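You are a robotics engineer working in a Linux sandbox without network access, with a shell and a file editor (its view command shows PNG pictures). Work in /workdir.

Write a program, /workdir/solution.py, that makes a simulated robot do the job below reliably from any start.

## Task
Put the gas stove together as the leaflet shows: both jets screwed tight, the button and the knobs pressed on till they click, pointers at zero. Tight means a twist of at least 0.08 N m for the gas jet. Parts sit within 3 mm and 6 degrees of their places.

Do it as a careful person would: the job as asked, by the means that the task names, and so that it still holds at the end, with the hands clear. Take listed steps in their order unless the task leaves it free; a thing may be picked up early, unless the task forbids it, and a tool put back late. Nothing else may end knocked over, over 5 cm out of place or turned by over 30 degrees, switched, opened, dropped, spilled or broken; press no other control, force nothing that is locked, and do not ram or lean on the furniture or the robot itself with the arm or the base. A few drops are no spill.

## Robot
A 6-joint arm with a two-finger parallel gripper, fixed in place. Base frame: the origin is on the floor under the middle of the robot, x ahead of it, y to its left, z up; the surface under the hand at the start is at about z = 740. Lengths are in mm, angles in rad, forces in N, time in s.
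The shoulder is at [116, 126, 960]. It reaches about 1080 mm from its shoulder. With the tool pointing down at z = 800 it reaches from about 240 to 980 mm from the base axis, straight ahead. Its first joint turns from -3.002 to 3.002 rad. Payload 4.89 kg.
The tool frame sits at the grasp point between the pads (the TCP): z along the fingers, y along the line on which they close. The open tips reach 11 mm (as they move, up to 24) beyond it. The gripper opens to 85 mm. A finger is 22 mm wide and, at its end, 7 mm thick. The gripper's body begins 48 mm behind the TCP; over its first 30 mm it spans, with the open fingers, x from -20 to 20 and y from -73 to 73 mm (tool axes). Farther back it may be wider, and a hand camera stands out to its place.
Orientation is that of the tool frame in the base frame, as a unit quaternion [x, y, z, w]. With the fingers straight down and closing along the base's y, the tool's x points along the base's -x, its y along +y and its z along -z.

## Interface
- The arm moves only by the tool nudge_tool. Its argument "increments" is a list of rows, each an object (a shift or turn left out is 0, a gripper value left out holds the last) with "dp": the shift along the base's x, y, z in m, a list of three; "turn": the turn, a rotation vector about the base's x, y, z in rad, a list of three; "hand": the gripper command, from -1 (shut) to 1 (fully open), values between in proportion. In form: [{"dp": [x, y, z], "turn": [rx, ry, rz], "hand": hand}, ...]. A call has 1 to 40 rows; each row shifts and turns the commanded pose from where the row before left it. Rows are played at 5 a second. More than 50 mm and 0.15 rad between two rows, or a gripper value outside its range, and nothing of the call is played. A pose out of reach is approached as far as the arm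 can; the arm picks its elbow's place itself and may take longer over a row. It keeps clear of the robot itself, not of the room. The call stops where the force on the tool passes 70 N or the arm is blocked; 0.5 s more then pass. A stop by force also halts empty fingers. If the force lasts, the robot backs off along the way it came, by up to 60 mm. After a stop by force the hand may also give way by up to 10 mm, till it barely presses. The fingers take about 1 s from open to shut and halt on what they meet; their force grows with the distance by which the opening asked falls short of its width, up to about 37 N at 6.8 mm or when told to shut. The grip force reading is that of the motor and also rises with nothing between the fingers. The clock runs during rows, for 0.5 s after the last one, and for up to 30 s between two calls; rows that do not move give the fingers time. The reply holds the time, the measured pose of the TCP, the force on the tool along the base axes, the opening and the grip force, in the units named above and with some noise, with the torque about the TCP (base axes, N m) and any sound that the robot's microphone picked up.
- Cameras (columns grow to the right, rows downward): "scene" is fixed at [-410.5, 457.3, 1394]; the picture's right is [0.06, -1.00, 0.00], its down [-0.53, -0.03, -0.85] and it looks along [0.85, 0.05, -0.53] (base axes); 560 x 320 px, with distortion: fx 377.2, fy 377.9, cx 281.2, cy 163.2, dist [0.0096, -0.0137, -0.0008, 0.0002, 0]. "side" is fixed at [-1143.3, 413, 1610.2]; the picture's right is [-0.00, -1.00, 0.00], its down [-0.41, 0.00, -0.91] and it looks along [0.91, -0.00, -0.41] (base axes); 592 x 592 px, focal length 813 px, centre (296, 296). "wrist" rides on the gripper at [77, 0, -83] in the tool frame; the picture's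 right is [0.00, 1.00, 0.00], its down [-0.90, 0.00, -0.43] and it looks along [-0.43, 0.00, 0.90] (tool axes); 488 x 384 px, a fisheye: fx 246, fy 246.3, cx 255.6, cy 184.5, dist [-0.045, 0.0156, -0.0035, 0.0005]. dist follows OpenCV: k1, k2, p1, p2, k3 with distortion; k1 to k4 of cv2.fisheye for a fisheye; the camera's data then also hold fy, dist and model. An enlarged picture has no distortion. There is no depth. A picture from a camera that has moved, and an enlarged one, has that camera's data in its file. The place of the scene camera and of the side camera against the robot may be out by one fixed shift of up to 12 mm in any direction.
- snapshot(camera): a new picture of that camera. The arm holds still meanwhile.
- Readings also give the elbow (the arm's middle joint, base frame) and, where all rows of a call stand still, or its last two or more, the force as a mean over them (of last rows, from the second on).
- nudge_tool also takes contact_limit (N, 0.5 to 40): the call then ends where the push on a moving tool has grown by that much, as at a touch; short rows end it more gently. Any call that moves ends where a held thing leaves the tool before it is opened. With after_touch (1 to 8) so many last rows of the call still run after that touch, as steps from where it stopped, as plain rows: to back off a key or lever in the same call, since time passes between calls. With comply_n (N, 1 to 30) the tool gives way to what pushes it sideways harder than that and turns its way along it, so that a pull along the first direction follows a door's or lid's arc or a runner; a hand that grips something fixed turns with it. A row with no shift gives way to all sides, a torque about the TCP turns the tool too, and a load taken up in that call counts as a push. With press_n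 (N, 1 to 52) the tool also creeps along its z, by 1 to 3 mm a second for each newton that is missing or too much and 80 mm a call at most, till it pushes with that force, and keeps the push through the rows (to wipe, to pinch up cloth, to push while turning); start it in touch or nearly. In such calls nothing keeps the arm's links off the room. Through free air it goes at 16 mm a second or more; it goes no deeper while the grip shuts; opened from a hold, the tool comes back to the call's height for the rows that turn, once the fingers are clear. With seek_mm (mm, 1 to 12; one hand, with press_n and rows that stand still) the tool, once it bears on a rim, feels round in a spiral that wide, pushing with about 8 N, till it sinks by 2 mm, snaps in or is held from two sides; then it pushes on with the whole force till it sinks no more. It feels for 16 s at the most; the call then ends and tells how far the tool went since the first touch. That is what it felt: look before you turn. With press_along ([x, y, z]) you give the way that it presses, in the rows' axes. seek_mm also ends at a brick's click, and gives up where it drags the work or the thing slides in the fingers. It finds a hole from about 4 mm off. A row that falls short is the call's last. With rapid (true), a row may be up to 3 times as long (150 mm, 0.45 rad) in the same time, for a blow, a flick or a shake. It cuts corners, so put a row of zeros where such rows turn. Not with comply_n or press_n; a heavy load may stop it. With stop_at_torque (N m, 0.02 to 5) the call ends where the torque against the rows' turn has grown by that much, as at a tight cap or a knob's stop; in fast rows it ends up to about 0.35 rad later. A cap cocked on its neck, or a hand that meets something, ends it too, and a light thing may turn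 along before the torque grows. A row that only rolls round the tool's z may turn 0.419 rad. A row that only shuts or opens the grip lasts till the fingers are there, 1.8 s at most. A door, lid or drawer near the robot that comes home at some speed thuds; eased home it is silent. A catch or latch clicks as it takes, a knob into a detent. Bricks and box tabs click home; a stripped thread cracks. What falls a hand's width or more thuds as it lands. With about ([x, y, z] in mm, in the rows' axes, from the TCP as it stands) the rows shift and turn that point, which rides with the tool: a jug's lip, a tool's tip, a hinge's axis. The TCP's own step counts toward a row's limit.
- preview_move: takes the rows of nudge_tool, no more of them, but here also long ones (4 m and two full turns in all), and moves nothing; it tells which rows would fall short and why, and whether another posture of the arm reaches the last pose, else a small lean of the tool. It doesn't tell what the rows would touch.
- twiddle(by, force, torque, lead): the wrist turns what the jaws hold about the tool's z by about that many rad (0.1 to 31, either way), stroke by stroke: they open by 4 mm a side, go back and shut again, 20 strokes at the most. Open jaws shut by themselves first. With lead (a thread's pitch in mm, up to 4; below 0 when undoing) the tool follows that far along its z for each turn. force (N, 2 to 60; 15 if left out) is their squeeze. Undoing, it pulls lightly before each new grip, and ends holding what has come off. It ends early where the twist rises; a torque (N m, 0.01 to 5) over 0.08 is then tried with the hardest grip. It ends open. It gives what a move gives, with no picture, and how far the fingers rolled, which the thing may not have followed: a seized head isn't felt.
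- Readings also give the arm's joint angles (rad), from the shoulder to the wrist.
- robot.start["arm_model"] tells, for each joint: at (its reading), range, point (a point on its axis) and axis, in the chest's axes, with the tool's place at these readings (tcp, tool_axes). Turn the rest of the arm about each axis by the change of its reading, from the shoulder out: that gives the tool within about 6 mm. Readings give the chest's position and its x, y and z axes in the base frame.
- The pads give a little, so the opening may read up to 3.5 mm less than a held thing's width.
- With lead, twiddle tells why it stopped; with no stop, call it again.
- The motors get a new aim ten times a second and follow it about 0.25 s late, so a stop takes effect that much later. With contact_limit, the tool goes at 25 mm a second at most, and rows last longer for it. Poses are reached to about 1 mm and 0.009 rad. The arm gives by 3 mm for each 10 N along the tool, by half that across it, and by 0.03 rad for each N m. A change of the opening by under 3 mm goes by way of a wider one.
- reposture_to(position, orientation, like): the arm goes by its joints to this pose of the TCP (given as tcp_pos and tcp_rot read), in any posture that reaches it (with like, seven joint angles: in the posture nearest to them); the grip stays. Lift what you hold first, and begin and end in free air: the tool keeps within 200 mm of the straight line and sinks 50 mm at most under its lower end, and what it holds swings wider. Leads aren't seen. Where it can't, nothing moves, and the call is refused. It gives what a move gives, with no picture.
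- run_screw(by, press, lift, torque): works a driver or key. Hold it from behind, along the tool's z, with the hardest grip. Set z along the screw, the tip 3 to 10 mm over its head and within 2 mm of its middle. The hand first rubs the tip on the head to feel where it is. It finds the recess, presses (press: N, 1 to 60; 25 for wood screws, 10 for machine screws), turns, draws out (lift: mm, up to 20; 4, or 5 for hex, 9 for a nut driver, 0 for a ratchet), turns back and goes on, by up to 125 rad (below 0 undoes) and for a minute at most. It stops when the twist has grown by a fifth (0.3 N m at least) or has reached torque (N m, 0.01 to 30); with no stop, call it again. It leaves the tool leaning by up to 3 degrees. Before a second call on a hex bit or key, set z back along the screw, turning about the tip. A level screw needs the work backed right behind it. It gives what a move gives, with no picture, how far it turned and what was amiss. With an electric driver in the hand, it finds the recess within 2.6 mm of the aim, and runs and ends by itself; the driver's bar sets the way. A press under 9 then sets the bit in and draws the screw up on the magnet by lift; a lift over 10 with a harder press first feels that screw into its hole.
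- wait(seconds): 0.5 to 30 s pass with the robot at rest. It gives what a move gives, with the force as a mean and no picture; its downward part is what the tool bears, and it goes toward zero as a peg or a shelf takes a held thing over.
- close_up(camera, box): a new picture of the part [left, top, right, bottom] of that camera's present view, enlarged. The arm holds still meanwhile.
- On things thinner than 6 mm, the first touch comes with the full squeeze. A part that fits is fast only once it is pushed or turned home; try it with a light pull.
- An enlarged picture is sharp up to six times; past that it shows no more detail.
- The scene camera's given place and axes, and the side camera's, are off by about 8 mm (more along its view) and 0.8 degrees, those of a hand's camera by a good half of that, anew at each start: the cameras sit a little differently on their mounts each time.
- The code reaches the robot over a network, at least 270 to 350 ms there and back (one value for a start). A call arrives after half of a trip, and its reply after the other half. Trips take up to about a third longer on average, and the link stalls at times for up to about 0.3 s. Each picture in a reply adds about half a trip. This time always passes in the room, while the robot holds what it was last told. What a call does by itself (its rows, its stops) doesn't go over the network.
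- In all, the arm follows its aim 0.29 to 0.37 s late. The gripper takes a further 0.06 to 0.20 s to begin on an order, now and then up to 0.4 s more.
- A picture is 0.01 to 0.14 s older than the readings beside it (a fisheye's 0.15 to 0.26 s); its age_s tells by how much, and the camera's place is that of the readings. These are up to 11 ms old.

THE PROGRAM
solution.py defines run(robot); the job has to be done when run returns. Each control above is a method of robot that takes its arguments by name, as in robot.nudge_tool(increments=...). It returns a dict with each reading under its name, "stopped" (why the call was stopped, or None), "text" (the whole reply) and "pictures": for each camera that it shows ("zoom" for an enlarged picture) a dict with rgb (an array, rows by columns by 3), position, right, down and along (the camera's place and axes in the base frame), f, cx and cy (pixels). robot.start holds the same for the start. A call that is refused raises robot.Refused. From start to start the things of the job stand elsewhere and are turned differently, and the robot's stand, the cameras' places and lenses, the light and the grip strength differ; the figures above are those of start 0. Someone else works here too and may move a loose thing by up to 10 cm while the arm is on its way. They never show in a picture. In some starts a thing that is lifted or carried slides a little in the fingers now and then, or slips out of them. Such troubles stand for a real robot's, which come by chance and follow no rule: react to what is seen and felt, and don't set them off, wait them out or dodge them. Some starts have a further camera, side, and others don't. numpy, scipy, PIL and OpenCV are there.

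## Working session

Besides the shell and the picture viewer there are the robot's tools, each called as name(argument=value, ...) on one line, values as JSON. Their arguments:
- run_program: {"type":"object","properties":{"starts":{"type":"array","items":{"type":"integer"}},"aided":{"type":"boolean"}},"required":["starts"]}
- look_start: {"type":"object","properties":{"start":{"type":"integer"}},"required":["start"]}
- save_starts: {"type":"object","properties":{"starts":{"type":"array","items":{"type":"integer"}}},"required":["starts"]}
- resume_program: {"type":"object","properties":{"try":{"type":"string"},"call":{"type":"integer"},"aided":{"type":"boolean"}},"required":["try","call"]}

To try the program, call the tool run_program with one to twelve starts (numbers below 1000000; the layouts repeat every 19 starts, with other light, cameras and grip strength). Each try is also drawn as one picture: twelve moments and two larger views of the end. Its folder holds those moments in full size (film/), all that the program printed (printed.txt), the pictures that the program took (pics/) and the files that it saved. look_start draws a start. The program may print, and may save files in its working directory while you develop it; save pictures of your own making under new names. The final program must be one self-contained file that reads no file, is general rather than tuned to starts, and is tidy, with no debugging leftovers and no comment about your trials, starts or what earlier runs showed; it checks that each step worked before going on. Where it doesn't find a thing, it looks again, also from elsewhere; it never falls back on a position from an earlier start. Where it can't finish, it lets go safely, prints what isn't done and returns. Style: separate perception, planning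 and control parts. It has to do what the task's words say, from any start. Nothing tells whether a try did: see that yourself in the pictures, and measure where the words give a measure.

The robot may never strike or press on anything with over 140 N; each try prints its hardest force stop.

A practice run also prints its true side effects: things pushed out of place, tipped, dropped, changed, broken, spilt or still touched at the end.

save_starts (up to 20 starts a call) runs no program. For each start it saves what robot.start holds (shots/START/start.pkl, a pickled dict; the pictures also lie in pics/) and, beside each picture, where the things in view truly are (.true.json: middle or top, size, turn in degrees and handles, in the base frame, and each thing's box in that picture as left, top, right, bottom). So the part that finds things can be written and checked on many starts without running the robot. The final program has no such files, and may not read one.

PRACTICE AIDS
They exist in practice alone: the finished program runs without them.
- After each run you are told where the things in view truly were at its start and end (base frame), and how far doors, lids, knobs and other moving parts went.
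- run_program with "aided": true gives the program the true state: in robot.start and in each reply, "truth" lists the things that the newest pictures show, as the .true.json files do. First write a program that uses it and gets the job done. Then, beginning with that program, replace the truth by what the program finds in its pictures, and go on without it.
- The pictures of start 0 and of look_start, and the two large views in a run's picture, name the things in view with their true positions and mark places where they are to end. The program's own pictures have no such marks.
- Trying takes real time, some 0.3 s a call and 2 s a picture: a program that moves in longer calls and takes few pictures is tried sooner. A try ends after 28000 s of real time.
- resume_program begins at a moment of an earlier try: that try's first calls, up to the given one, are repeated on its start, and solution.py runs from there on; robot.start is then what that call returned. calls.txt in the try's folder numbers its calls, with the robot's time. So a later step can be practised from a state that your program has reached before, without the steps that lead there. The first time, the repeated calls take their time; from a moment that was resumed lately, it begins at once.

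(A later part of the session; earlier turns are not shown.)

```bash
cd /workdir && ls dev runs && cat dev/tail.py dev/lib.py dev/state.py dev/x_stats.py dev/x_smoke.py dev/ed.py dev/build.sh
```

```text
dev:
base.py
build.sh
c1.py
cache_012_start0.pkl
cache_012_start12.pkl
cache_012_start13.pkl
cache_012_start17.pkl
cache_012_start3.pkl
cache_013_start0.pkl
cache_013_start1.pkl
cache_013_start16.pkl
cache_013_start17.pkl
cache_st_012_start12.pkl
cache_st_012_start13.pkl
cache_st_012_start3.pkl
cache_st_013_start0.pkl
cache_st_013_start1.pkl
cache_st_013_start16.pkl
cache_st_013_start17.pkl
cal0.py
cal010.pkl
calls.py
e1.py
e2.py
e3.py
e4.py
e5.py
e6.py
e7.py
e8.py
ed.py
ev.py
geo.py
held.py
lib.py
m1.py
m2.py
m3.py
m4.py
m5.py
m6.py
mkstate.py
mont.py
only_survey.py
pv.py
sh.sh
slide.py
state.py
t_cal.py
t_marks.py
t_sur.py
t_sur0.py
tail.py
v1.py
v2.py
x004.npy
x_bars.py
x_smoke.py
x_stats.py

runs:
002_start0
003_start0
004_start0
005_start0
006_start0
007_start0
008_start0
009_start13
009_start3
009_start9
010_start0
010_start1
010_start10
010_start11
010_start2
010_start3
010_start4
010_start5
010_start6
010_start7
010_start8
010_start9
011_start7
012_start0
012_start12
012_start13
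012_start16
012_start17
012_start3
013_start0
013_start1
013_start16
013_start17
014_start0
014_start13
014_start16
014_start17
014_start3
015_start0
015_start17
015_start3
016_start10
016_start11
016_start12
016_start14
016_start15
016_start2
016_start4
016_start5
016_start6
016_start7
016_start8
016_start9


# ---- practice only: logs every call
import pickle as _pk, time as _tm, traceback as _tb, builtins as _bi
_N=[0,0.0]
class _Log:
    def __init__(s, robot):
        s._r=robot; s._f=open('log.pkl','wb'); s.start=robot.start; s.Refused=robot.Refused; s._put('start',{},robot.start)
    def _put(s,name,k,r):
        q=dict(r); q['pictures']={c:{a:b for a,b in p.items() if a!='rgb'} for c,p in r.get('pictures',{}).items()}
        _pk.dump((name,k,q),s._f); s._f.flush(); _N[1]=r.get('time',_N[1])
    def __getattr__(s,name):
        def f(**k):
            r=getattr(s._r,name)(**k); _N[0]+=1; s._put(name,k,r)
            if r.get('stopped') or 'heard' in r or name=='twiddle' or 'press_n' in k:
                print('     ',name,{a:b for a,b in k.items() if a not in('increments','press_along')},'z',r['tcp_pos'][2],'F',r['wrist_force'],'w',r['width'],'|',(r.get('stopped') or '')[:70],'|',r.get('heard',''))
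            return r
        return f
_out=[None]
def print(*a):
    _bi.print(f'[{_N[0]} {_N[1]:.0f}s]',*a,file=_out[0],flush=True)
def _s(v):
    if isinstance(v,Kind): return v.name
    if isinstance(v,Part): return f'{v.kind.name}@{_s(v.pose)}'
    if isinstance(v,np.ndarray) and v.shape==(4,4):
        u=v if v[2,2]>0 else v@DOWN
        return '(%.1f %.1f %.1f y%.1f t%.1f)'%(*v[:3,3],np.degrees(yaw_of(u)),np.degrees(tilt_of(u)))
    if isinstance(v,(float,np.floating)): return '%.2f'%v
    if isinstance(v,(tuple,list)) and len(v)<20: return '['+' '.join(filter(None,map(_s,v)))+']'
    if isinstance(v,(bool,int,str,np.bool_,type(None))): return str(v)
    return ''
def _trace(owner,name,args=True,extra=None,before=False):
    g=globals(); f=getattr(owner,name,None) if owner else g.get(name)
    if f is None: return
    def w(*a,**k):
        if before: print('==',name,' '.join(filter(None,map(_s,a))))
        r=f(*a,**k)
        if not before: print(' ',name,' '.join(filter(None,map(_s,a))) if args else '','->',_s(r),extra(*a) if extra else '')
        return r
    setattr(owner,name,w) if owner else g.__setitem__(name,w)
_trace(Job,'mount',before=True); _trace(Job,'overview',before=True)
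_trace(Job,'take_stock',False,lambda j,*a:_s(j.world.loose)); _trace(Job,'study_stove',False,lambda j,*a:_s(j.world.stove)+' err '+_s(j.eye.error))
_trace(Job,'take',False,lambda j,*a:'w %.1f tool %s'%(j.arm.width,_s(j.arm.pose)))
_trace(Job,'insert',False,lambda j,h,*a:'feet '+str(j.feet(h).round(1).tolist()[:1+(j.part.kind in BARS)]))
_trace(Job,'recover',before=True); _trace(Job,'set_down',before=True)
for _n in ('seat','click'): _trace(Job,_n,False,lambda j,h,*a:'over %.1f'%j.height_over(h))
for _n in ('fit_held','fit_seated','fit_lean','fit_standing'): _trace(None,_n)
_nf=[None]
def _note(tag,**k):
    if _nf[0] is None: _nf[0]=open('notes.pkl','wb')
    _pk.dump(dict(tag=tag,call=_N[0],**k),_nf[0]); _nf[0].flush()
def _noting(owner,name,data):
    f=getattr(owner,name,None)
    if f is None: return
    def w(j,*a,**k):
        r=f(j,*a,**k); _note(name,**data(j,*a)); return r
    setattr(owner,name,w)
_noting(Job,'view_of_held',lambda j:dict(kind=j.part.kind.name,tool=j.arm.pose,held=j.held,width=j.arm.width))
_noting(Job,'take_stock',lambda j,*a:dict(eye=(j.eye.mount,j.eye.bias,j.eye.error),stove=j.world.stove,specks=j.specks,leaflet=j.world.leaflet,rims=j.world.rims,loose=[(p.kind.name,p.pose) for p in j.world.loose],seated=len(j.world.seated)))
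_noting(Job,'mount',lambda j,k,p:dict(kind=k.name,home=j.world.home(k,p)))
_al=Arm.align
def _align(a):
    g=a.aim; n=_N[0]; m0=inverse(g)@a.pose; _al(a); m=inverse(g)@a.pose
    _note('align',n=_N[0]-n,before=m0,after=m)
Arm.align=_align
_run=run
def run(robot):
    _out[0]=open('out.txt','w')
    try: _run(_Log(robot))
    except Exception: print(_tb.format_exc()); _bi.print('CRASH')
import sys,pickle,json,time,glob,os; sys.path[:0]=['/workdir/dev','/workdir']
for f in sorted(glob.glob('/workdir/src/p*.py')): exec(compile(open(f).read(),f,'exec'))
from mont import mont
np.set_printoptions(suppress=True,linewidth=200)
def draw(view,shape,pose,zoom=1,col=(0,255,0),im=None):
    f=EdgeFit.__new__(EdgeFit); f.shape=shape
    if im is None: im=cv2.resize((255*(view.rgb/255)**.7).astype(np.uint8)[...,::-1],None,fx=zoom,fy=zoom,interpolation=cv2.INTER_CUBIC)
    _,px,n=f.visible(pose,view)
    for p in (px+.5)*zoom-.5: cv2.circle(im,tuple(int(round(v*16)) for v in p),16,col,-1,cv2.LINE_AA,4)
    return im
def log(run):
    d=glob.glob(f'/workdir/runs/{run}')[0]; out=[]
    with open(d+'/log.pkl','rb') as f:
        while True:
            try: out.append(pickle.load(f))
            except EOFError: break
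    files={}
    for j in sorted(glob.glob(d+'/pics/*.json')):
        if 'true' not in j: files.setdefault(j.split('_')[-1][:-5],[]).append(j[:-5]+'.png')
    n={c:0 for c in files}
    for name,k,r in out:
        for c,p in r.get('pictures',{}).items():
            p['file']=files[c][n[c]] if n[c]<len(files[c]) else None; n[c]+=1
    return out
def pic(p):
    p=dict(p); p['rgb']=cv2.imread(p['file'])[...,::-1].copy(); return p

def notes(run,tag=None):
    out=[]
    with open(f'/workdir/runs/{run}/notes.pkl','rb') as f:
        while True:
            try: out.append(pickle.load(f))
            except EOFError: return [n for n in out if tag in (None,n['tag'])]
KINDS={k.name:k for k,_ in STEPS}
def eye_of(run):
    n=notes(run,'take_stock')
    if n: return n[0]['eye']
    st=run.split('start')[1]
    return pickle.load(open(sorted(glob.glob(f'/workdir/dev/cache_st_*_start{st}.pkl'))[-1],'rb'))['eye']
def view_at(L,c,eye): return View(pic(list(L[c][2]['pictures'].values())[0]),eye[2],eye[1])
def held_pairs(run):
    L=log(run); eye=eye_of(run); out=[]; first=None
    for n in notes(run,'view_of_held'):
        n['view']=view_at(L,n['call'],eye); n['truth']=L[n['call']][2].get('truth'); n['kind']=KINDS[n['kind']]
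        if 'hand' in L[n['call']-1][1].get('increments',[{}])[0] and L[n['call']-1][1]['increments'][0]['hand']==-1: first=n
        else: out.append((first,n))
    return out


import base64,zlib,pickle
_S=pickle.loads(zlib.decompress(base64.b64decode(b'eJysnXlADd///2/aN0mhFG1S0r0t9iz33jOyVUq27LRJSFpshRbalKSFiiwtlOySJW73TJGUsossJS2KRFmS+tV5jY/v7+3Tm7fPuz/e74fXvObMa86cc+bMnOe8rp9YLJslwur6WxSjvzlGP1zUw9stJlzG2GTYEk+vZR5exjHhoiudNsaE93XzXu2+kbPEYY2HE2e19yqvFcs8PJZ1bpBb4uHksMbN08vD28ErJjomXJx4xoRLujmCS3SMBWt7DCViHxMcYxujbyFiIbE9xkUqXNzRa6O7U9cuPZxHx4SGwFbRcJFxMdOnT5/W0flH/mPB8oqxD6WMSZy+gTzy/xfzcouLOv9sd8G/j26Ef8f4wr8LYnkxnbuFizptdIpxkXSR6YrBRe57BGIWYkExLsqhlB9r/rqIQbJTBXfu513Lr2oQxBxRcxP6PxFEPrEe7jJ6Jq9Aec3ijo5GLmu37QG1nIkClvbM/gdcxwv8xCSnVQZ4C1gFpn6JG7W4A+t2z8Sd+118uH30taoG7hhPYfiNE7NyWX/7947bFeXP8YluJ9GpdAy7xV15FXMDaxrUbY/Xcb8Idt9ZO61Z8N/3+nFW+1tP48+dUUtXWzqL91/MberpZF5wbbEgsteYxPaMesHW0+s2SU1eLOgjni3+uNOvX/VFo3jv9YLclsu3o8QUeX2GxKv4JyzmOh06fn7UxvXchCncmrJOv/lrj44ay+rD+52zCu5sC55ea9b9ff0rZvUtCXv1ilu0Z2fzg9k13O9lvHj0bMzaa368YrALejF+37f3sroU6Dtzy0+RtHc1mc5IvSqd51tHhPxWpOESnu5ODis9fw7UqncPC9HOSBU72+jwH23Upc9/aaHokQqLdf/yGORtvRd1Fb51yGlh4fJ4wmfFKtHS59GEtSvkqHGnIwn3ftCIdrsCT1+4BH+8Q3wMhiR38GMnELuBUYU6jhu8g7BW+ABq3bgA4l9aWYsuyQK/KmtHocN9CO+KWYbSJwGPQTx8Sh58ajzK+bOPrSPcdkaVFvniT/jCzKG0603ggZtK8P6lqwm/i3BGhmYzCUfP+YLp5wvA31SHCkjgEz5deFaoN34a4YR+2pTiAyPCSdpfcN3mSYQfXz2PpTaAf9roW9h1JXCtsz+23Tya8HuHMNy4iLBB/SYLtDpzMLGLf0pG0W0D4LihZ5HpelXCa65FoEspwGqPWlHjzl6EQ/olIpuTwCbLdan7faUID8sMQJ/SwP5oszpWqlKG+lklS2+dCOX3LDdGknvAf6GJKjWc1c7vYl2jPfiUGez7xkeKKpNvIXbPF77Csm/fujhDdnQlMuv/kth5bdnIWBy4NrYAv/Sr72ID1Q5NqkP8KrGf0TCkpROaCd9Kj0NWHgLiYyt7UjAxsoCUGR2rRGlonCA+JYtz0NJ35wmXF+nSO6eWEdaRa8CRw4g/6xTdhJ6eTSQcosGmRvqGEh5oK0/XCY4Tto/n0H1YUI663RY8MIX4G9iZlOBhGbCvk+NKoc6wMBLDp5uy1Ei76cR+KKdVOHS6O7EfHDAVx761JPZRHwfTi16vJNxDUYX6tECC8Cf3cLzhCvExcGzP5Su/1Cf7ThyQzot9OoRwP5MleNJ1M+Ijf6YazVN5y+vaN3HBIvQ0W5yU43rcMXfSm77Ef12OPnXk7mHiYzVyl9At/XUXZ9zDeqh8Btgfhwv5a90JZ0x8L0UbShwi9lbDYJTddlTQxX22vxByzyl0DScZz79Yo/VNRcR+954sdVrLM7eLZ3/6gMad8CJsPovDL+mR3+WTkbEwDBvqCYj/UoUhdNP1HmRYUtrem/LUekX8sy49RW4Hcgmr6b0Qho1d38UZxtr1SD4AfCRrOvjyhXrCLvv7s9Vo7upFQnKNIgLQyXPTCC/d5ZQbP8iM+OQfDEA9L/oR+zFzKzxyJviPORyIl1ku7mKD4/HS1BbH3cS+tlmKDo2zIPzyoQh1vziF8Eifcv5uL+KTMdYnnbdsLbCxzS0hyx+4xcsCFUwH/w1bYnFKPpR5aSybWvb2CuE5QeH4zPVEctxVlpVoTuNVYpfa5IeyH2QRe7D0FeHmRMIZhffe4xTHVOITtG8Hyh5RQHye1uuhV7uvE58Dj5vQWO1K4uOwuBTdq66A+HeX8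+cnlREf0xQ96lX5B2IveBqBwk4Tf4MeSimIv6Oe8A2F+2i6bTPx6V0/WZgwjPhkzI66i69/LiX294HqVO+nPTA5Rwkx6sMx4GIjCpleaSP+nKxENFRLtMtuMDxZgP2HQplBttdwgADY7dx1xPkmS3xKThqjmQckSTnHZ9/GNv7g0zFVjHokoUzseuEsFPaU+GfcfukrrCsHPj09X/iwDrhdRYPOVCHHZY35ls6rSSL7ZkRGl+ObFcSH1WrwUDjrqRaxy9qn463KQ+FcuBx6/hAdwud2+iJf1ngS29TqG2glNid8uCUVTWc4QkKIWHOnEb42LgyjtnGERzroUlyjuaSc8IUcunckn7D72Yu5fb/akuNaXGRRdROXEjvKr0dfyoB32N5Cuj6EDfpneyJqvyPhjSs4tE75DOKDQ0Roy2sLCD8RScXzJVYQtlvLoZ89h3IevGnG9s9WE77pJkE/U15DWGFdPpKRDyBl7j2iiL5M3gp1teas8ISBD+HTz6tRdJ9thEuKCvHmW+sIV322RrPHErtBS24AGnsuhPDD6fKoMo4wy7z/xVyno8ATHtxAiSiScOXVWKx+AOxDzAxoKQMof+9hLl9FMYLUyQi3MpSwJorYbaM08bsRxM76sDxf6DAbyjk9YxQu0AMfj8eKdNgo8NkfoE0vMAQ+81mTSlqQSJiecQbnPIomfPdRBHrQ/xCJOeTwLGSlD7wyRomacT6V+Ly+KENdOQA8fk0Vev8E+KL9C6FWT+LPGjkmGDVFEbuBqmoILhgG5cTZO/CjdxB7RuDucjyKAv/p75vxFxNg2QgOfSAhifDo/XpUI/cEYbNt4Zh97wgpZ3fuUNo+BY67Ub4npdw3i/Cpk4Po1z0zCE8UDKR0F1wk/HGmPC0MgnJktyrhww/OEe6nYIJOhhEfg4QHrSj60xVi/zRfyJf1h30nKAykGz6fIXzDTRdXOl0g7Fgugi3DwWduS19KzRpD/bzpTXPnZhM2efkUlS8De+amQdTcoJvQJjfKI81b1wiv3zdZaBsOvPyCKTZ/Btye3Z+OXA77Nm7i0M1nacKaib3omjbwOZlmgWTvlJD40+xi8bb5UP4sXr7Q5Raxs7KrB9Oi48Dukt+KRvs9Ipz2xRj1DXhA9rVNG4tDgh+Az+JKlGb5jPCABX1Rn7bHEMNwEzRtyXPiP64yHkeIPoG6Pa5Lq+6BMiXZ4tTp/rWE35ofE7wSviR8okaK1rF4Du05KgDNGQU+Cf4c2nI8HGvm9nAcXAr+c/qn8QNHg8/XVk3K+9hbqOcpEpTB13eERdofoP2zW2A8vBOKLr/5AOPJxW3o7VPgDTM3oTL1ZsI5W1cix77AkXa+Qq5GE+GIvjbovA/Y25YMRx1awIKXOsjNEZg7uxfaTgOXh1TzVUuAb3eU8B/4AleXXuLvDAT2+niIX24MrLXcjP+wCeJJl1/H32EDMS8dvp1XMAd8nOcKhR1PwOfdcTGc3QI8bMYG/PEhsLxjIFYOBe5wDsMUDVxqFY2NMoHleu3HvXKB99+2x8XxUL6ebjJ2ewf2OO4NvPwY4/P1Hi4bCbyzz0t8qz/wW/wN5+gDq4qJ069Ngad9kKGvmwAvHaxEl3KAM+RU6P3GwH6r1elNTDnHkrXo8+rAhV906XVawPfDFude429DpK5axKiMGJjnl4b2oJrnmBO+e1GCqlxiSviafG+Uc2UM4c8h8lQQH54FVKrE8blpMM9XWdaLEoTB3P6TxxAkMB9KOKXDCMsrgX3+mhsocwzMw3Xt7YR+JXC/y1MWp6bMGAvtfPBq7sG5wwgfmlLOn3IL7lnHVaUoTcvZxN7gL0ulL1sG/Vd/AjK/AvVsPpiDkjBwsmAAaqsFPjXvPf+bAVx3/jzMv2YN7L75NF9oCTzDRY4eyd9CYrujrEMvqnNhzvcKdgrWJWwTw6b3SbSQOaHjEza9TvI4zNNEOGhPVm841gEZPDEb5gOJM4fgFwP6wfiT1I41DFSh/sdJ47BNeoS1133BqVsGETasey4sVhgO/WL3PSEOnQP9a3DJhKZXMK7G28/B1r7QB7d+c8C3vwEnbdmGa68DI58dOOkJcLtNDHZqApaacwBnr4B+92FjCtadCHx59nXcQIPPM+Xb+C4H7Kvn3ceTa8Ce7/gCF2mC3dxOkvr6aSqpk35rv/KlXlkRnrBNlFop5BHWy5BH1ivHE74aKUnZfjAkfM7GAI+00CH8qDkZ1UWEkzqUkBiA9uiyoD0PWoicjeUJf25i0Te2S2HwF6XmGiJoGzt0KUkHMrdhxWh9xf21yVyIldrWgc115hFeFyZKh4Y5EVY8X4jjb5wnvPJJIXZph3tNluw14dDh0E5Cv/XE4huBMWcIvjof2sad6ePwUiPgiz3mYPU5wGZLtFGjd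Bw5l8G7TvKn+6wnfCKQgyeIDCScuK8HtYTWJf6n73wQ1qYOIBwbmSccEGcC/ZQrgrOcoM0XxVLodUsjjHuWsqj9PtT/54Jn/GEpwMqGl/kbBcDZUgn8+qfAS85q8w/lAisG3Zrw5hrw3eBqfq04vK8YL3mTr2EF7O6exp85A/j4hw38QwuBL0yx5ouaA0dHD+KXTwP23FrAixoA7CR1h+s0D7j8w95cG2NgST814W5H4Jq37sK1k4An69YLd1sDD30kjm9MBq4SVcbhT+C9ivFTHVxXBXx48mg8Rwp8EqSt8Kh6sOfsccRZBmBXyvHEXoxPYXYgXiwPrB8RhdO+gn+q5H7MewO84WIqVmsGttibgbWeAmdFnMc+r4F9iy/jtgZgATcPD7wDbL39Jr5YASz/6CF+1gK8wrMGNzDHOqDRiK3vAytfbcWjWBCP1nMR+h2zr562NH20EvjkGVk6tBz4FleBlm8Efn5OiT79FtjUry8tUg08v0adNu0BZeIcLVokH+xVb/Vo6zzg2Htsemj9DhiTWRz6xWNvwrsLpegIjhvhqKoXQtkdDoS3KXDo4xlz4Jo6nxGW2wwj7NfMpqVUoP+mfGPTSWHQf9c6dOAyERjP41rYdEGJEuHHtWxa1fQrea73q2TTlekVhIcXselt7cWEy0bFYS2uE+EXthF42dkOXhcPHj4cnbGBMXOthgm26qMJ4xvFphNW5MJYOp5NG7fdIGwwhU2XG9yD/shj00fNYf4zdAab1l7wlLDM8GlYPAza/4w17vj6HeDbgk1Y5ihw4YV4PDUdeMGbw7hnBPB1XIzv+APfvPgSFx8C1jJ/h40ZDsr/hofFAKuHi9PvvIE9gpTovGhgWbn+dGAA8GzTgXQrM27PQbp0XjCwxRpJ+vD0KaQOv2az8ZckLRhXM3vQB9V6EZ8wMTl6hzncO06xPuEntoMJD5/0DoceNiI8eXaFMI0NY6DXm0vCm9k2MA4ofcS5ERaEhbZs2vZYNWGB62Hh/fcQg1XAFaEGG8Z2+wvvhcZWwIFjFfC5wcBtLlr4M+Pz9PIkfFgK+ExbX/qDGsPf1Oge/YGRiw7duzewTKYefUcB+OoRWTxFBdqnWYwYfVgM7rM+91rxp02TCRcHidFZt2EeslJHB+HgQYQjSsToyG0TSDk1zxToxWxvwi8dZen4exsJn8gVoW4/gTH8vvlnlN0MrCJ8jcYzc4BDnGp0QYUZz63yEVseeJF4Cqpn5gYdS+PReA1gzaHRSOMqlHNOxx8lMnPR5Fh39LIG2AMFo2njwT/+02h0uwLsZ6SV+VnewF/yX/NMlwKvr/DMXTMX+PW9kcK3hsANegOwHwd4hb4JnqABfNBzOhYOBL4zMRYn6gNnFhfhQ32A6dllmFIFHhdWjQv6ARuOa8RTejFz7KBWPFkK+GSBCL1bGtjvnDgd3ZOJ7ag0fUAOOPC1PD1cEfhRhSI9QQa4blw/lDR3OLkuLfuNUYov3NNnLJfEz3r0JjxmQQLasXw56e9XdnHo0lmveF1csZtDX41nE55wjEPPjUzN7eLgTt7M6yDsVcihX5aFkLnByk5edPwtYdn8znImKpIYeFHfcObISdCX53zi3+sF88NNCRy6XBfmThtjOPSgD+6Ed3Y+74Qo+hHuK5uNyxbCM6xywCPsOx76gtqeWqxgAHzm2BvcYyNw1u2PWIbp+5nybXgaM7bcculBL0kAtu8vRT/NAp5+RIE+lwo8+rQy/ZgZZ3zbelBz1MaR+rnjWoL8mxJI/Xw5JE8ZPmHOK1IHf5shQ3jXJFP04hzYJ6n3x5YI5swzNXXxCy8YM/tv5ODSE/0JTzzHwqfPaxMeUvOYHxMCc6Qtu3KQYzDMIVkv4nn9hh8jTJZJJFc5LXNe5eT1tws6XO8DM1jrqrkhLQuKGgqr/7Ng07Ykw9rdOZDH2AUTGL/v2/OPpJW5rmOW9376ewcLOgOCu9n+w48sjYmHS3g6LFu1zCMmGhZvRv/94g0llfHp2p0H41x5MUGdXi6TXaZRUmPeCby8J1VyiSk4JlzMY8Vqz5hFMfrdr9eVL/lm0CemWtDu/+Ss5vEfJ0eCIoWOMInTEM/zgeME/Zea/M/SHxQh+F7kz0W93ZBVQYV75P6yqDIogtsjAIr8uSj7muHu354Gfo/KKVx81Zo1nk5dJxsuv2rNeicPTfdlbpr2nRX6d9d+ydU0s303a7hBzwbFznJ69Z8DiWbPPTxyUBiPsXMXM37ft2/OuKx2ZOHan65tx/9dzLP6vWvfGYr338Vo/m7CzSt+VdxBNhO/JEfV/idGsQRRo50Va3k6YOdOYvy+b78oPzI779PPC4rfY/T8RzGGy3u7u/9mrfIqRpUPvlHD1eH1Hd3L5UetimW8SHz9NYzH2LnjG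b/v23UOrBo4WmrNTxF9+7Na3fZ3Mc4JHXZ8484q7lWv5lV6QT9q9Ynhm5STDWt4OWDnfvf7T4xjNnw8nRf6UwztfxRjeC/P1ctWrdK09/Zw66xch2Xuf7/2z+z81+I+uVwp86b/OhT98Gs/EZLrcmJpN0H9s6GqM2gJe28vrzVufxRqnGZWwf4NQd2GOvzC5uwskyX/Vqgyq1ds6KxYL2/7X6gqugl370VD/f0P/9rRf/h9VN1TsXGx/78Vbq/OO8Byp/+1OZwY6KnoE7Cu26AnOq2smqL31+1/GrRL8p/EuKvw3N7IE77dxvhB8Ej6duaqfynGcGlHjxXumo4rPF3+qEZHl21M6We1odtov/WLWpU14K+t+o+jVYRRwXnVstVOmg4ea9b/WV8Lk6tQeDc7rNuoQx6W3N4/deG/FLXLpT+J0cAnOnzWwb/epX74lXjjV7Ot1/9LMYYrQgf7n2vWrlfzqdX23UY9wf1kQlLrvzM37IxabKXbGvs/CjRUYVXvNzcCug002tDH6ei25f9WoJLLl3lquv5iwt1drANmmh6ZkPLXS/3Dr8o59uUSj5+nB38Wq0vZn8R4ymhT86PBnt3GOGe1f1NK4b914V0q/iTGcItNq< truncated 33637 characters >Qdnb0MKRBHhmoyeRvgGWHtlZZonGZXyvdVlHDEU/Bq70brMKdCrCgrp3VE6ho2lL1PdMbhcZBObfbKAtTfFPrzkrMKzJPWcC8zbPOBY61mU07XUsSh7cBh6aSggfUnQ9rA/Z12ISsF+O3ov7yJdCfBcTnnOQPJ+cI+HDOoC/K9yy9s/1QTzbwH3PbuGamYTy9mG7xH2msUcJPHWqw2Gp4lg1UjcfldeJbc5KFA1i6FZ6VV/Q9zXtXgJUUfOIOHW8B36bBOG3e9rk+5s5WQKKmU0MdoboCQ9G8Fa+EZSIRk5mwR7YeIuwlJeowf5dk9hMS71WnKq0/aojuV4C7NXaqGgx/BHKNzbS3xyzewhIHd1C/1x0O/In7WZxwTD66Qs+97LLaEJQzGu9znLtVD/0F76klpZie4pzuOERI9bhrlQTn3uDw+Ff+1192lGw7B9SrWXEhaykLKPj8TGbTYEDx9T6GQtBDA9cTqmQ250AnKP7URkuqW8BvffOe51CaL9/VkC6TSjXxKvbM7pFd5h2imlaO0ZxTw5U31kqUneKdyT5CkNgxYZpTgbDmf1uyRWUjO801QvrtFInf6PZTLTVLBYbuA1x2xxSv7Au+xzeEud4d4400G2OEYlGt86Wc5uUJ5lYUAZxyE8ojAQXgn771eLXLFiOfj0R44lP+s++xinMc7IH0mhuIgPrWvBkrAC/nUwVdDCnBEApT79yjBU/h5EibCSqwRzbu0/d/jYxuAx91pxK35elxDZMnM67y3u0eJ9C8G9l6vTtYaQP3DHS3IpctQ7lRnRQZdAJYkKTEVS8EZuWUuzyBtOFdveySj1fND6HmlRS7goZnwDNI/WJHZfhn8min+yoz9VOinWVe/lR7oD77zem9lUlc6j/JdOy2ywQ36WuWPMnGQFFwbl+oLuK4BvNrdlRewoBHurZf2paKY4ZBGu1O/NLxvEjjRkQsy8LwOwKOeXkWvh8P3shqSiNrzHtmpvG1o6wjgTwExaJkKsK18ODrlwe+Hx2tQj0HAl6Z6oSH2wCPtR6LYMtgnK/Yx6BE/z0NV1RbtUIOY/snGSL8Wyp0TldFyPkWn4bTH0ja8lzonKl3qPJuvM8JAep53gloLCiUuCsDTbbmcRSdg2yALDU5jMJS3bOvAHcyAcvtHGZxaJN/O3g3csDoof+Kqg/N8oXxGqgNetwY4d1csdloJnH0lGY9zBw51NWbmaUHa8G0pQsbtlYg+26pPkmdOpIHv8+5NHVfnz6dpdZLFm47Bb79KLoNb5wOeoLLHWHRp5hDKDS2Ho9PMOMoXy4VMwmzoC1VXpiNvfzhG+/LVmAzegToTJMPkbuFTbp58i1wWAIs/PUP3+d9yzxH3UfgpYMYmF7XLA5bdswu58uWXtm1GL+YCf/gYjDrwx/TtREdkZA2cn2OB5rYDfnlXA7lWwn67e+yutJ0F77/X7ZG+4xc1ny8fKm3JO9fmvs+lk45DWuDKU6po8Tq4nhtPbpKeZPkF44fek25pB/zpWr70mgnw3KAj0pcrgItE06RtTYHf+plL/3oJ94LCxjuS15pQ/qRWPvuQPnBJRYec/u8hZuMhWW5DZygfNLUb914CrBLmzXVjgPd/iObG6wDXmd3msq2B+3op4QZ+kfv9inrYv4p/z6lph6P4+1H3e72wFd8ev25D8dsc4PnyPtj6EXBIaAxO52OqNydjnTvAni0O4+qLwE/3nsIF5cD2VQU4tAA4SrYIz8oC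fhx7E/fm36luHXMHr8gD1mx6iAtYYLPTL/AmDKxl04DdbgDfd/+ANx0F7rxAniRkAJc0qBKzE8AjzmsSj2vAiSY6ZHEx8IS9eqSR/6w+VfpEvQh4sVNbQl4A99/VgWgfB97s14lk8PsnK0iFbFGdS3nvWTPi2GEW5dQNCkS6GzzHh8EaePMCM8pvDtoQ6cki+i4r6L4NQeq+9FzyyrIhln0hNfHcUzbk6S5ITe9fmIZO3YJnlvAUG5LbVATnOWtDJiwtoXx8V7G0O3998J9xVtqTTx18M8haqlHCpwSfk5CzKwmYG3qRm83P2+hnqItH8XNB9gZ3x42l/FyNtfOx+lDgo7fW4GVC4B0dduLPhcAfLZOx40ng6V3v46H9+DTFfjW4ScKnL67/hJd35uvZqkB69eDTHVeokFieY9ppklJLfg6Kjw5pw9+LTce3JI0d+fjrrUhXfn7Ji4mGZGMTeJQDhSakhL/nnhKbE1MBsLlzGReQCsveTe2nTHZOh3tWxTt1snM4+N2T/VXJzRqY3/AsJgrPiH+Z85XLnozjEkzhvcos8hFHlgAfiP3Sp/oIDmmKuzrukQxpS/eVP+DORkkoj3JWIrpHYX5D2Jc+71ElZ8rCrBKu9gYssVRtVo9d1ozlj0sTblMB80tq18sRo1cz4Rx4rk3aE/CR28QLyY4H8AzeOlBIXsdvpSwpMSNSAv3Saq1AnB/IzwX5cl8q4VMQr+haj1N4h/SNkzzx5O9fSzNUyYoJwLGTDMjZ0cDrfdsSxM+nvKelQEpkptH9M+6qGWrbC+bN7FTegB8e7Cn5ynvS3VDMNngfVRatQFY+g2WqVm37wFkcgPSzA5p08aMxcE+X66pDbt+AZaGY2/F4uR3Mg5lV8hJNyoA+84jnT1GHamC9zeWo/1PgyncXkUM6cNmGPHT3OZ/2/81u5MSn890xa6e091B4BhlQsA2Z8Ol/n3qFoBmawHXl89HDFNg27I4IGfCpic0PHcu5lwzb1ttckA7dC+WPmUaJgj2fpjg4SDLrE8TI1GjleD/jl0EpsOSyP/LPYkeiuRmv+WUL3C9xH/llC/b3U8ZZb4F9M3ywJf/syVWvw54PgfVaJuIVd/l5bJcK8MhLwAdXXMHWhfxnjSnFVXy519XH2PEi/8z1pS9QdZ5fxiVDnhhk8+mgrZXI0kzgZ46qJI1P9RyYqUWy+RitWbqklC/Hi7vgEUVL4fo/QEQ0Bj+kx9psoIis6eRB+f1QEbnRrw197ih2FpG573xyvnLM2C8xSvcpd5klIu8dnGg/0Hq0iFx+B/kJJhY2YIXZ8P7QrPijNE4d+oTXu4uInfkMyonmIpJ8H56/5gkucjPs4Xp42EREZBYB93c+hAdfh7lx0cYnsGk3YOvGVJzmBX1Cww4ncUo+uPbCfIecd4/4lOnnjTi/U8BM/5dc9l9wzmvVK+BaQ+C0sWuxhimwxfMIXDWMnzecmIf1+T6A1+WLGPH9tEnOd/FZVWD3kCd4Dz9PzqLoBY6+ATxynyJR5WO2HdAlqXz/cEOYMVp6Fu7FmrpekleW/H15VXzO8udwr9k+Q46RnOpN+eYCDWbXAvjd5fsIkPE62LeuwUL8XAPmeby/qs6cNYZntASPBs7rErwHPlrQGzs+gffAI3YMQJ4IlrqYeE+BGb0W5p0kBFZwbe/AcTnf1i8nagLcg0zvTkOb6+Da+2tO9yYYF77tO+7s3oZKcd0N0kMHfReghStW3+mbv07yGsqzv8V9+/uu+8t6H5oaIJH5r/9ewriwye843T7KbQYOz/g/KZcPOByfHjLul51u+Eqt93XoaqKcXJk9UbF7R8ed/83pxk7B4yui/f7Z6eZrc4Nasvfztf69tmsuRmKf3T7/7HT/37aJv9X699pM7py+pukb+N+d7l+TjvlD2zFR5eaJrErxa+byE/d13z/r5Zn1HtlH50tqoVxszcd9+3vw67QKu37N6zcBXw+t86+b0r8movONPtxBu//O3Cfi0kIXXw2m4v832iU6tMFwR5iELxcf5OO+/X23ooxvrc3cvzWq6T89hV9utNfLf3CG+JaunLR85fa8J+Ki3mrrd0i+t7SPdsx15ZnhkkIoF6/g4779fVi70MuXXbz+1pLGf9fSDz9vqfuzWvde6ZXiO7Lbo16EfT8R6mJbed+74y3hy8XT+Lhvf0+00Du1w+rvLWn4Vy39HWOXb/i3Cn6scp2B5vLOZT8q0N/jrPt7ZmqGD2+mYb93cfpFqfsnLb789I3j1NTmldJGuX4atg+bzxL9my3+dan7J+1WUl+0OlfyY/r173F/LehpYa/7oyD5b9vtZaD405O5uZbOjItRe5a9rNmWPrQrD1ct8f5DLf2pDP2T1hponH+1Sr75pLqSvHb35t3r/qda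+xvO+U8a/uIv3Y9nDJvPZd3jScjF7DMBf6rhv+BG/6TBKzziQ/Uymz8v5t7UPOcrbj4l9O81OHqnPRT8xgyWn3yBOKGWkqBn81m4+zkojB5z1OMPfQGvPv/+J+hoGGDbPSSk2ZZKV/p2d3No3pv/zXPjp3L3T5rb8VZu1oXlzU9IcH6zaxwa9Pcuxb9s7j/L3T9p64iF5RZjWzef1jrzls7csKDmcy//5kng9u9PguP2Y5yCn/14J/sPZXqQ/JZrI5tXpn+zpaP+fUsv+V5vtX78j4nLv8fFZviJ05P8/lBLm5G7/0TyZSpx31gDyZaV5sF/kzdCw3b55tC/7w6A/7/6B+VuDZWbo2b3FR+4zQYmP6rJflgp0gtYfycbLch55OkwUtK0dNtpmnw5ZlNk/XqJWOZBg+tj/7d9ja5uvuPeLk4sYxs1d7WsQPxhYlT5mi/bVUyMO/elHrFm/rh3udz/IncHKdKnrRNVmoeWb6wUo3LZGm39x9lPl3+QP2b26R/lbtjUv7Ls0bKvcndVvN3WwoVe2UPqDi0dkDc/2/jCp711Hi0kUXfzB8mleInbTXBsvPolLvNRSdOED0vEnz0Pb85yr8+edHzZ4Ilp88WJ7W5yfZX8ssN2Rvtf+BKnJ3Eutuyt9Evf7edyN9/YRZOfXXvSvUJsG7in6+NLT/5/B992385jcdr+EiGUixfzcd/+fv/Owaduu/8+s+2b3G3iU3ztXvj/LHev+A25+6qxjMz5srZkaSs+wdDSBDy+IyRO6ie/mtuoD9w/xZ5ThuQy7PY+l3OEkGyITUk2yXn1GnhbgIE4BRIxsIUnVkhEj4FrZXWkfpC0iDU1CcGFMfRlD9v06S+8yxmYnN8ufQsDgKy8gRIToQ58YpU2OnKcJlZjS+uTpaW6dNCbfd43AHkaAB/+oMAcNQHOrm+JzJfTF13sezYc522mUgzbJu1E9slE4FJFVbJ/MJVoWO8EW3TIFrj840PE2lJhh03SiMN5l6mYw3Lv9dEwkHfYKgVL8nQ/lXTY5Gn1yHQ98Gfd3vjF0JvwWTNtkdYwYM4ojxvPUoGIvSsYjCoOAQ/wM0NKdy9R3mxtRQqngFjksj4aJ1pD8sQOFWbEOAwSXRWc0SFXrwIrte+C1ZKAx3Ry4jwCgK/WaKDCXfAivN8NQ3JjFpUL2Kjgu6gMRCr2KDFgrEYB7yu+gPeWnIH971OPrj2GwWTlrnLYDsQudmxYjvSVJ/DbibZIxgO4/9p2jP48GMDMa2pBql0gmZpOkQVe0YeKXez5ogt4I0cHq1lH5ZY4/hAVx1ixTTtSUk0FMfbcPU3mjXw6lE/WJC5TIIGmwwVzMqWRvmxjA4+GY27rXjjWhZ3IpkQQ2SavmCod7A8SXKxeBRpXBnzz3np0cjbwdn815s4m4HhPPaY0Bbi7+ls8WoNKc6xdShne1Bb4LROMNzZQoY/NVX/IOb4CrtMfhQzlIGaAfwSqkAfhzveMCePjTSVB1n8hQmK3aFoetzQNqx6EwQqX1G74bMso2G/6t9FsSIrKHmyRxzUMjIRzL7QApfQCro0zI6gVSIjZ5bpksTZIjrNvmuBSHeB2l/pI5ZSAFzyMxjVeVCphWzll5VyPBMGk4oYGMo2D8txFAShmM/CriQLi60BFS7bMbTiKNgD+tLISbVIFRq3OoRiQQGUseh/n8oxg4ELvzQU8Zw4VP1ldubd4bxRIo63M9mDXdDpow4a0WIhM/Dxhv52SI4/fTIVjVHcZ3RtOJVZ2lbEFc1uLvlhlFx/LyrGspBIEu+hIDnpkTSVZNn3PHtT+KBVpWW3/ApTGAt9xlGGGHqVrYrMZs0Lx4t1UYmKPdbgjXXwGeEXjcvT6GvCoaw84hRw6OM+6eorIHQtbyiND9uOphK6zxzY+KeEOFdIXw2xvfXV8YDuIxgv2pUiUo4GfX9Immr66X9iffZFfhrttoi+eWaFSHud7C9jHbRVXWgqc5jKeW3YJuF+Plqh8E0jNlaPPo4MvoPxdrQxxeqgM5213WyRtAK51aE8cLEF8Vl2wHa15Q0VsdlKJPPP5MHCyixFjp0pj2NBchHyrQdCOCizC6ueo9M1ODs/DN5uAH9/PxrvXAD89U4xyp1NBm/WbZcWk2vIcIiJmHJXEWduLSSh+AHBjByduYksQxs/HR6D8kcBhSlcR0QDWCHuF7joBz7h+R/r+OAjpywuu47AFVEhnVUKtkPVMENuzx4Sh9znAb+ofog8y2SDj19swQ1sDm6ed4ZImgCC/vJs/+jgW+FzLOtyQQGV8Nlh/MDpiDWK+/WFZxv8ZlG85JSJrM2O5r8erf0Y4PiWkCbjZdYnRuEkIUr/Bx0LugCewdlmKZPNU4OVb70jz5gFf9VVl4hKBJXMDkOURKvWwJ6+I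iFvdLMp3L67FczGdiMCKNg3FchluwLMrUcYyKK9pqUpk3AfRdn5cGYAGRQPHnxYRZxk6uUGmw87ZOX7AbK1Ck5R5b0VZ/bKI6G8pzfnKlwufoXRDmDwhN6oFs3NGJS1vu/ouClhEJ1uwm0ofcMGKNJk7m5pah0Ku0okabEGKOhO2cQll683DkUnSRTqxY2VEKHbUS6N87YiNdHppLuV2mkHo5toUymlWHYldrAqdLLJb8JCz3dyC8rZrIuIpK5LQ80pflZy9QiejsI9zcqSuSYmU40ZaIavRwB7rrZkZ7+kEFHb3ShG5VVFDueWtjVyVPE2Uzw6YU4lWPIHyw1VuKPYJnfjCepe1Yk70B9480ivnXQ1MglneK0VSvQsm0PRjcqRSLWCx32S8dWMvyvMTwvG8CUMp3/d2wlbulGVOxqgz28OgnJv1iZu6az7lGUlzuFLLUMq9a20Y5wkwAaihSkT6RtO1o9lXI65ghwswSehl4iqc94Yym7nqFXpuBtxzkSYZuuow5b4z9JgaPzrZiL1XICLZVl8nJPmzCyyzkOwTOjmJHbIqBil3pZOf2A13TJhYZbpmO9tuSA0eXgUToTYPP53t5Qb8WWRJFmSUUo7GGUhqRCdasR8/PES2BXShBTanJB+L5tfABKYUG5LgRCddsWiICnNqHV1EgXVXXsXNfQOTt/zU2jAoDHhpcCK6fk4Jff2OMR0tmMmnaWJEVt6yAO26AkkSO365vyTAJDN2xZM4VHQIOD6iHkWsAd58xAgbT6ITy9g6os+UVelRNtocgcxO0olrrOq4Y6jNBmDjW0ko9AOVFNg5O87gi6lU/GQtW33k7FwhqeXbWY24zR26eAb7+aopE7EF2PrL+fwwlU6eY6/GrsFvjgPP9C3EJulU1mNPyWbg7ZeA+78zY26vAm5yOc4pd4MJfPVGxmT0jREQYzUd9Z9IJ/+xXsdEZM8oV8qlxz7iuiFulCecvYLPFEMS1WjnL9fARLpwCBv5QDv7xm06GZE16DYVdXYCDgxvRDdr6aIj7PKdnYidKp2YyMaltyFregJPHSfBZXy5d8ITNKeRTlhkFUcbMz0tofxhn8k5Ofp0ciQr89EIdzCmkynZx+ObpEamMPkybGMt2iimzC45qMEsGQL8MWMy7vqSTspklS48RGGlwDuH9UDpPnTQld0905pUjtlB6/H61IHEuQP3eNyWXJhKmR0/uhVZMusr+7PdlHTJuVZQbt1eg6yeD1yJlEi1LrCFtTwJWAC8SVuGJHgDj7r3Cbc1hPqvDHyNP0RA+fOrVbhwMzC58wCPMoTP6qBQii2XQ/mqQ9dx5Arg7sMvY10V4Ab1LLwiFPj4tHRc1ha49YUDeNsO4P0tkrBdT/jcBzMjcdpO4OHd1+PWYoiJsFiN48YBf/RYhD9mAF8ZoSjl9kJ8twUe0tZJUB5kv1lqwX+u5vE9UovnwGhfnlR5NXB8Px10+s52+l3Gxxuhlhvge415NB5/zOXrkYzEPdpTyY51c+uJW42BmIGzjPGYkxDzqI0SNuSAew78wF1+AqxhWsQdjARuyk/l/O/DtgnLYrkk/rjcq1zC9eL34bauY7j4UuDosGfScU/gc8X2HckQJeifx7/NxF2MqJTKpo58Kp3tRCcYsZ+91ZHTCCr4sI4TB+Oj/QZSHrNehTwIoOulsxMlPVCToCP0Fa+1xx8v0vXt2XUiGSTShj7SkXpLMiEFEhArLkzHu/pupqzsYYuqJqjAee4ci53WwbVFYDII38qh8jvrGDgGH1HuQnnSikpp7hs60ZY97zISH5CMoqw1VQ6NaQHsVyzGPmVU8GG3pNvjK85U+mBbBW7E0YepgMCuXLgWF+8ETohbgOXk42CfmIzHr9oA3xM749vVwLd39cCDP0B8R/P2uM9eKK+ZoYcDMfDlMYr45E3g+GNSzpaeA1+uIYuu4Mz5sM9bPcjBQ2cCtxEexT6DgY3T1ZEPrLXOzsjag2xOwPOp84hqZFcLfezKheMRqzKecmtHOaac72+76ccjnZ4BtF8RELIBW86DPkZm7EZsl52X85XX5IvwuL1a9LMO35GgfHdNyu3DlbCBBuzznlsNUfd3kDj4+nAdtMzQEM634j5YrT1ct912vuTUtwPn3++EjDuawz7Pk0cSOUvYb96DUc1qYNdxOkyhOvD+jLb4Qwu4nm+O18XHZXrAbzBPEU8v6wb7p5MsE6nbH66fGbI4eTiV3Vj9Y0+5LuNp4kX2Q8UAvGApHIsPgzvilETg4uvvue4VwJWrrnPZ1cCFH45yqXy5nGs49/Y58A2d6VyTHhyvFJ9nORuuA9u1DcpptAI+d+kUWh8D8X1bWKJLlfz7jQX26DWI8+z0L331LkuoPMK2veeJGG0o35xlwsSnQtL/v/qa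MwkT4T3AADcrJtIefncXrBTIkmE0oTDbZKrMLNsogmPdVZlEb4Lf1A5/P2SuAP3wyoUbUFPRfdpP00qPRqtuudDfkdXrGCTQXE95gGMjfjHKkbZ5aOcn0ot+YspvypukT0DOZbNKW6Msnrcd6IR2RAOLy1wQ0YbvLhubgTMRnJ/WR1Lw4N7AbNZm7DweeEDvddh2MnC9xVJ8awGw7Fl3fHI1cL+DEvzBH/jCLhu8MBx4xoaTnHskcNjDTznD4oCnCI9JArcD90kzkLaYBzzp/Hppybr/19qZh3O1rXFchoQ0ENVB1ImbYf8ahJLht/cmRJFHZegkSaLJoaLppk51OKXSoDqVDCl2VBKiDHvtuikRpaIkGkgp5TSg4rjr3R7P1fn1o5u/Ps/ay3pea71r9F3vAjaVDkFFfLD7GC8dpKoLwVLXLm5lVSYDe2cvzDNaDFxt9RFVgvCZ+cn9FSoAcTRjEV2PkmSBpY+VoSHrgdXHXEcpLsAJ4ZvR9iRgW405KNUM2CzCAUU+By6ghUgKAusz2YYT0I5q4K1GAs7sGBZ2MaYxAk4RYYEkM8C4mRxVhINEM/5xAu6e2xTMSxM79rP7sHCJybxFcDaqA4Q4z2WCk2wqhnVmx5ySNBfWbJe0+nOrzylg3nTDCt0JUMLc0tyHmxSpCn35+EAu3hb68poTelTVVViPWc42pn7S1wI/KddDOWnQl+kYgit6AmOvUirBtWWC/9xIIziBCw4uzHgnvSavXgNuziO4AENYI5lkEtx1yRDM75UTSMcDsN7IcCwjL7gDtydLUSsPAgfbqFP9rgDv8nOiFEFwzVgs80acCQTc95sbROp6Aeun3aXWQ8B9Rikhl1U2gfadp7adstsFTOwtpF64wEMOw6q2o2Wh0BZ5+9ej4gvA68b4oCJf4MJEVyQLD0UwhlJKaM8N4MALMqj0FfCXd7Fs0AHg7QOtyHz+XJRsrSRnb+T5ZgC1IwRs8FyxgVo5hLdNO4pK4dMj5kdTivAIBBMbxVE3PXi+/ZiKnQVcMfMD5fIZyrymKkG7xkO6g4waPf4gcO0cgj5EAB/ZpkDX5ED+l5OV6bgE4HneBG3lj0W1zM7yarY6D86LxowYTNG2+BJwx1wwDDkPwYJcxt7jAxkXhIXbzHnT2VTbJZhfJtn3oU1J8NtFchXsqU9wtmO2rZnd7IYvQzDGT6W413PAh1c7ErRRuATmv4RnqTKXo3js2u0STyk5/YGZ2UrQy1z04BxjCUGHnI7O/S9vUydos42J2Od9lxJ0gR6JfT7NnKDb7VIx36EI+r02Fpszt+VGU5XrceAKpt2EoM96f8Y8KIykKiDgO1Oq95n9EiKH+ZZnM7tGZzDmxlw7qiwG+suoYAXO0gj6iO+6iej3GTDHmcvfZ32rgTUvK3IZbvhRPaYm1J0K3ovF78zgoQpcgbQu9IuCUvZPaeg7qzvqv78+zH0e5vooVB7vcZjkIjl6lZMAxjEPNaRxHcbq/NoMVmIBsMxiWe76LFPMrywJOmIR8KGW/igg2gpzZKUUVzkfB8VmTiyUoEudbKH8AIL2UgeW3CrLBZTAvqbFgaC1pgLbTSNoxnUD5qhlBL3uXhhmvw6e4rQHs4bqG7TrMMwLi54/QqnZwM4ht1EwP//mIITKfYFTj8ehYn5OCTHZj34pBLbXnoBMPgBbr/wZJRwHDsxuYJVqgaeb92WrXgMnW1zKtxkMc1Cxx2lStRDYZoYqlRPyAftVTTRByckAWylMpxr6wZjgucibep0BfX/mBAMyQgb6CGm+marWB8540sKODAGfrzd/TOnAZQXmdnkZG2mIg/UzW6wrSeNyF+j7SJo+MgcH+u+YT3ej9ICwfNynfo+gtknioBpMS4wiqrICfxNKGyIuWB7zIFdztKQQfExn5Ut2yCjwH2czHZR1DPa/CzJk6cND8WVQpoAcilZsmIh57VFnarw77HMHjX1EmmvigDSM0Sd1Wmk1+MB2KRn0azC+2MSEqUjS5/qBP8wKlqZ9fnXEPE/nKas2Gdp9/B+PSWtNGLdzn0jT0sWwn2VOyqPMFKifYfFN7N0qYL+GK6yXLdSnmUEy224NXPL0tDD+38CTz6uQmjLAmjMNUJaAH4dT1VCKDvB0WRWu4SGsi17rKXDeF4Al2+uQ2Vx+Dr2bRb6Hy1vMgr8+k81vIc/G2dr0glgsrGbu60rT6UowzjjUK9K68cPxGGI4K4qyjdsJ5yr+0ZTyh+eYLxv35XY6Q1sURSnQy4TQTx8Nd0Le4ebQ1z52tG+2PcxHKs9Jl0DYR5SuuEIqw4UeJiG6ljx8A9i4cQi1Vg18Va1Qk8r6BfjtRW9Kk99TLDRaQUWF8etPVRVubg3sBdKCFLnTj4HHXJHn0uqAB5pJcj8/AW5KaEDX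CoC31lYisgK4T/wdpMECH/C6gixOA7/yPI98ioHDFh5CXyRgr/fINRKlygCTwfdYMzvYR1grf2RdpsAYflFNEm28C2fpS6wPWFbrgJ+PXyVA767hy3CMcLgkLWzFAYqY2GhllD8JxqhdZDvVtgYLt5lPBx2pJDf+7IWrYNus8HkLkz7xHSvhDOctux22kC8CwM6MkqfUuyBgT/tGav9M4E0TmylXF2DK4DPlbg2sUi7FnbuOHxVgYq36cnlmsGa+ad2Pkw0iMO+xPYj8S+DcL/2ZPAoXqOPfNUF9OSVT2HcsZcrYq6ssoD6HS3OatWDz8PAKdn8/OAuq0ZbjarJgPeOjpcr95w3Y8F7pDMo5C7zqYQwi4oDfMhHo6BlgYelvaBSf7rc6AGmmAyPGB2UkA7++QyL9LOAz88eiS5nA8ZpfWAHf7l529ewzvk17JkhfD//LfjMhu+XMi1pLmyLC6MCsLjHqlgGjcwZu2Crk0/Ma+Xyd3xMjmhuXG2wWSvzjzxv4X7Z6bwTp+TVz69cE/o8gfXKftpKL+2p6KkiHP2mYxyiFnJio2jyH7VGJB5h/EqSr2u3L0Y0TI0jnS5sOpeR1lvp1aeePtV2rPSVGkM6XNgdKsXTkS/26tMAHRiNfFosQpPdM2803bV3RhpTz+xvy6gYp6BVe7oodHdQ0wcK5foewFtLz6vl8nd8JKlRQtL/7c+7dmtahx5Kh+9+QDPGWGvucsr0S2ZCXtOtmol9Zl6WvFEyactZGCE9Cep4Rn6/z+/jbjyuUR3eXFHWp0HtnaU/1/rzRHwTuMTYSdZYqd8bVuVl2NaXO1I65JD5YyKdbdubr/P4098GklveiZd69rN568dWrsTeFcWuttdT+M+jEGusuS+s9VY8b1a8S8umWany+zu8Tj5ALuYdf61Fav696eyFI5w3vLKB7kbub3Mzjs0VLCUfPS0yRXi46TmxvBqceCtLFWKzFZYQPuCRaprdC4PtwWLroQLy9tFicXFqMtSWKTNbDL6Lrd8e40OVI1/1HWdsLubQYw2f0p/bdnCZafVwoe2vP5HGhP8hwf4m+YvueKEv/lVMUd+MbgfIllka36J/s0pb9f5b2Qh4txu6dL5vfBn76hpK+dq2pc6F5/o+yu8c3K8TYXWlguLi+vbvLduXLnp2p4eC1UYRdvba7B0J6MQa3RhVqVel3DyLela+uIFfuhYnoKyy9dOWx3+/KN9c/sPstV/RlGwP7kBE2I0S/RNDLqv22sFuMrcYaxoKgaaJfe9jzwt1LJ1z0BZte2ipWMy/G3MZn414Z2oi+ebVv6/HkikPd/5zvNdff4vudwGrYvNCqkd115l35tqTcfTdthtePsnTq91tafHf+mCPDRYdDl9vGjk9hN/0gS31W+Qj+BqgN1Mk=')))
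KINDS={k.name:k for k,_ in STEPS}
def _prepare(j):
    key=np.r_[j.robot.start['tcp_pos'],j.robot.start['pictures']['scene']['position']]
    s=min(_S,key=lambda s:np.linalg.norm(s['key']-key)); assert np.linalg.norm(s['key']-key)<3
    j.start_no=int(s['run'].split('start')[1])
    j.eye.mount,j.eye.bias,j.eye.error=s['eye']; j.set_stove(s['stove']); j.specks=s['specks'].astype(float); w=j.world
    w.leaflet,w.rims=s['leaflet'],s['rims']; w.loose=[Part(KINDS[n],p) for n,p in s['loose']]
    w.note_racks()
Job.prepare=_prepare


_recover=Job.recover
def _rec(j):
    lost=j.part is not None and not j.grips(j.part.kind)
    kind=j.part.kind if lost else None
    at=j.arm.pose[:3,3].copy()
    _recover(j)
    if lost:
        print('LOST',kind.name,at.round())
        at[2]=765
        j.look_at(at,at+330*UP,400); j.eye.whole()
        for a in (0,2.1,4.2):
            j.look_at(at,at+250*UP+130*outward(np.array(a)),200)
Job.recover=_rec
TRIES=3
def _jrun(j):
    if j.persist(j.prepare):
        for kind,place in STEPS:
            if not j.persist(j.mount,kind,place):
                print('SKIPPED',kind.name); j.persist(j.recover); j.world.seated.append((kind,place))
    j.persist(j.withdraw)
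    j.look_at(j.world.stove[:3,3],apply(j.world.table,(-100,0,380)),400)
Job.run=_jrun

def _jrun(j):
    j.prepare(); j.arm.move(raised(j.arm.aim,1060-j.arm.aim[2,3]),opening=OPEN,settle=True)
    for n in {0:(0,2,4,6,8),3:(10,12,14,15,16),17:(4,5,7,9,15,16)}[j.start_no]:
        j.persist(j.mount,*STEPS[n])
    if j.start_no==3:
        j.take(LOWER_BAR,j.world.home(*STEPS[11])); j.recover()
    if j.start_no==17:
        j.take(DISH,j.world.home(*STEPS[0])); j.recover()
    j.persist(j.withdraw)
Job.run=_jrun
def sub(f,a,b):
    f='/workdir/src/'+f if not f.startswith(('/','dev')) else f
    s=open(f).read(); assert s.count(a)>=1,(f,a); open(f,'w').write(s.replace(a,b))
def between(f,a,b,new):
    f='/workdir/src/'+f
    s=open(f).read(); i=s.index(a); j=s.index(b,i) if b else len(s); open(f,'w').write(s[:i]+new+s[j:])
#!/bin/sh
# build.sh [extra files]: joins the sources into solution.py
cd /workdir; cat src/p*.py "$@" > solution.py; python3 -c "import ast;ast.parse(open('solution.py').read())"; wc -l solution.py
```

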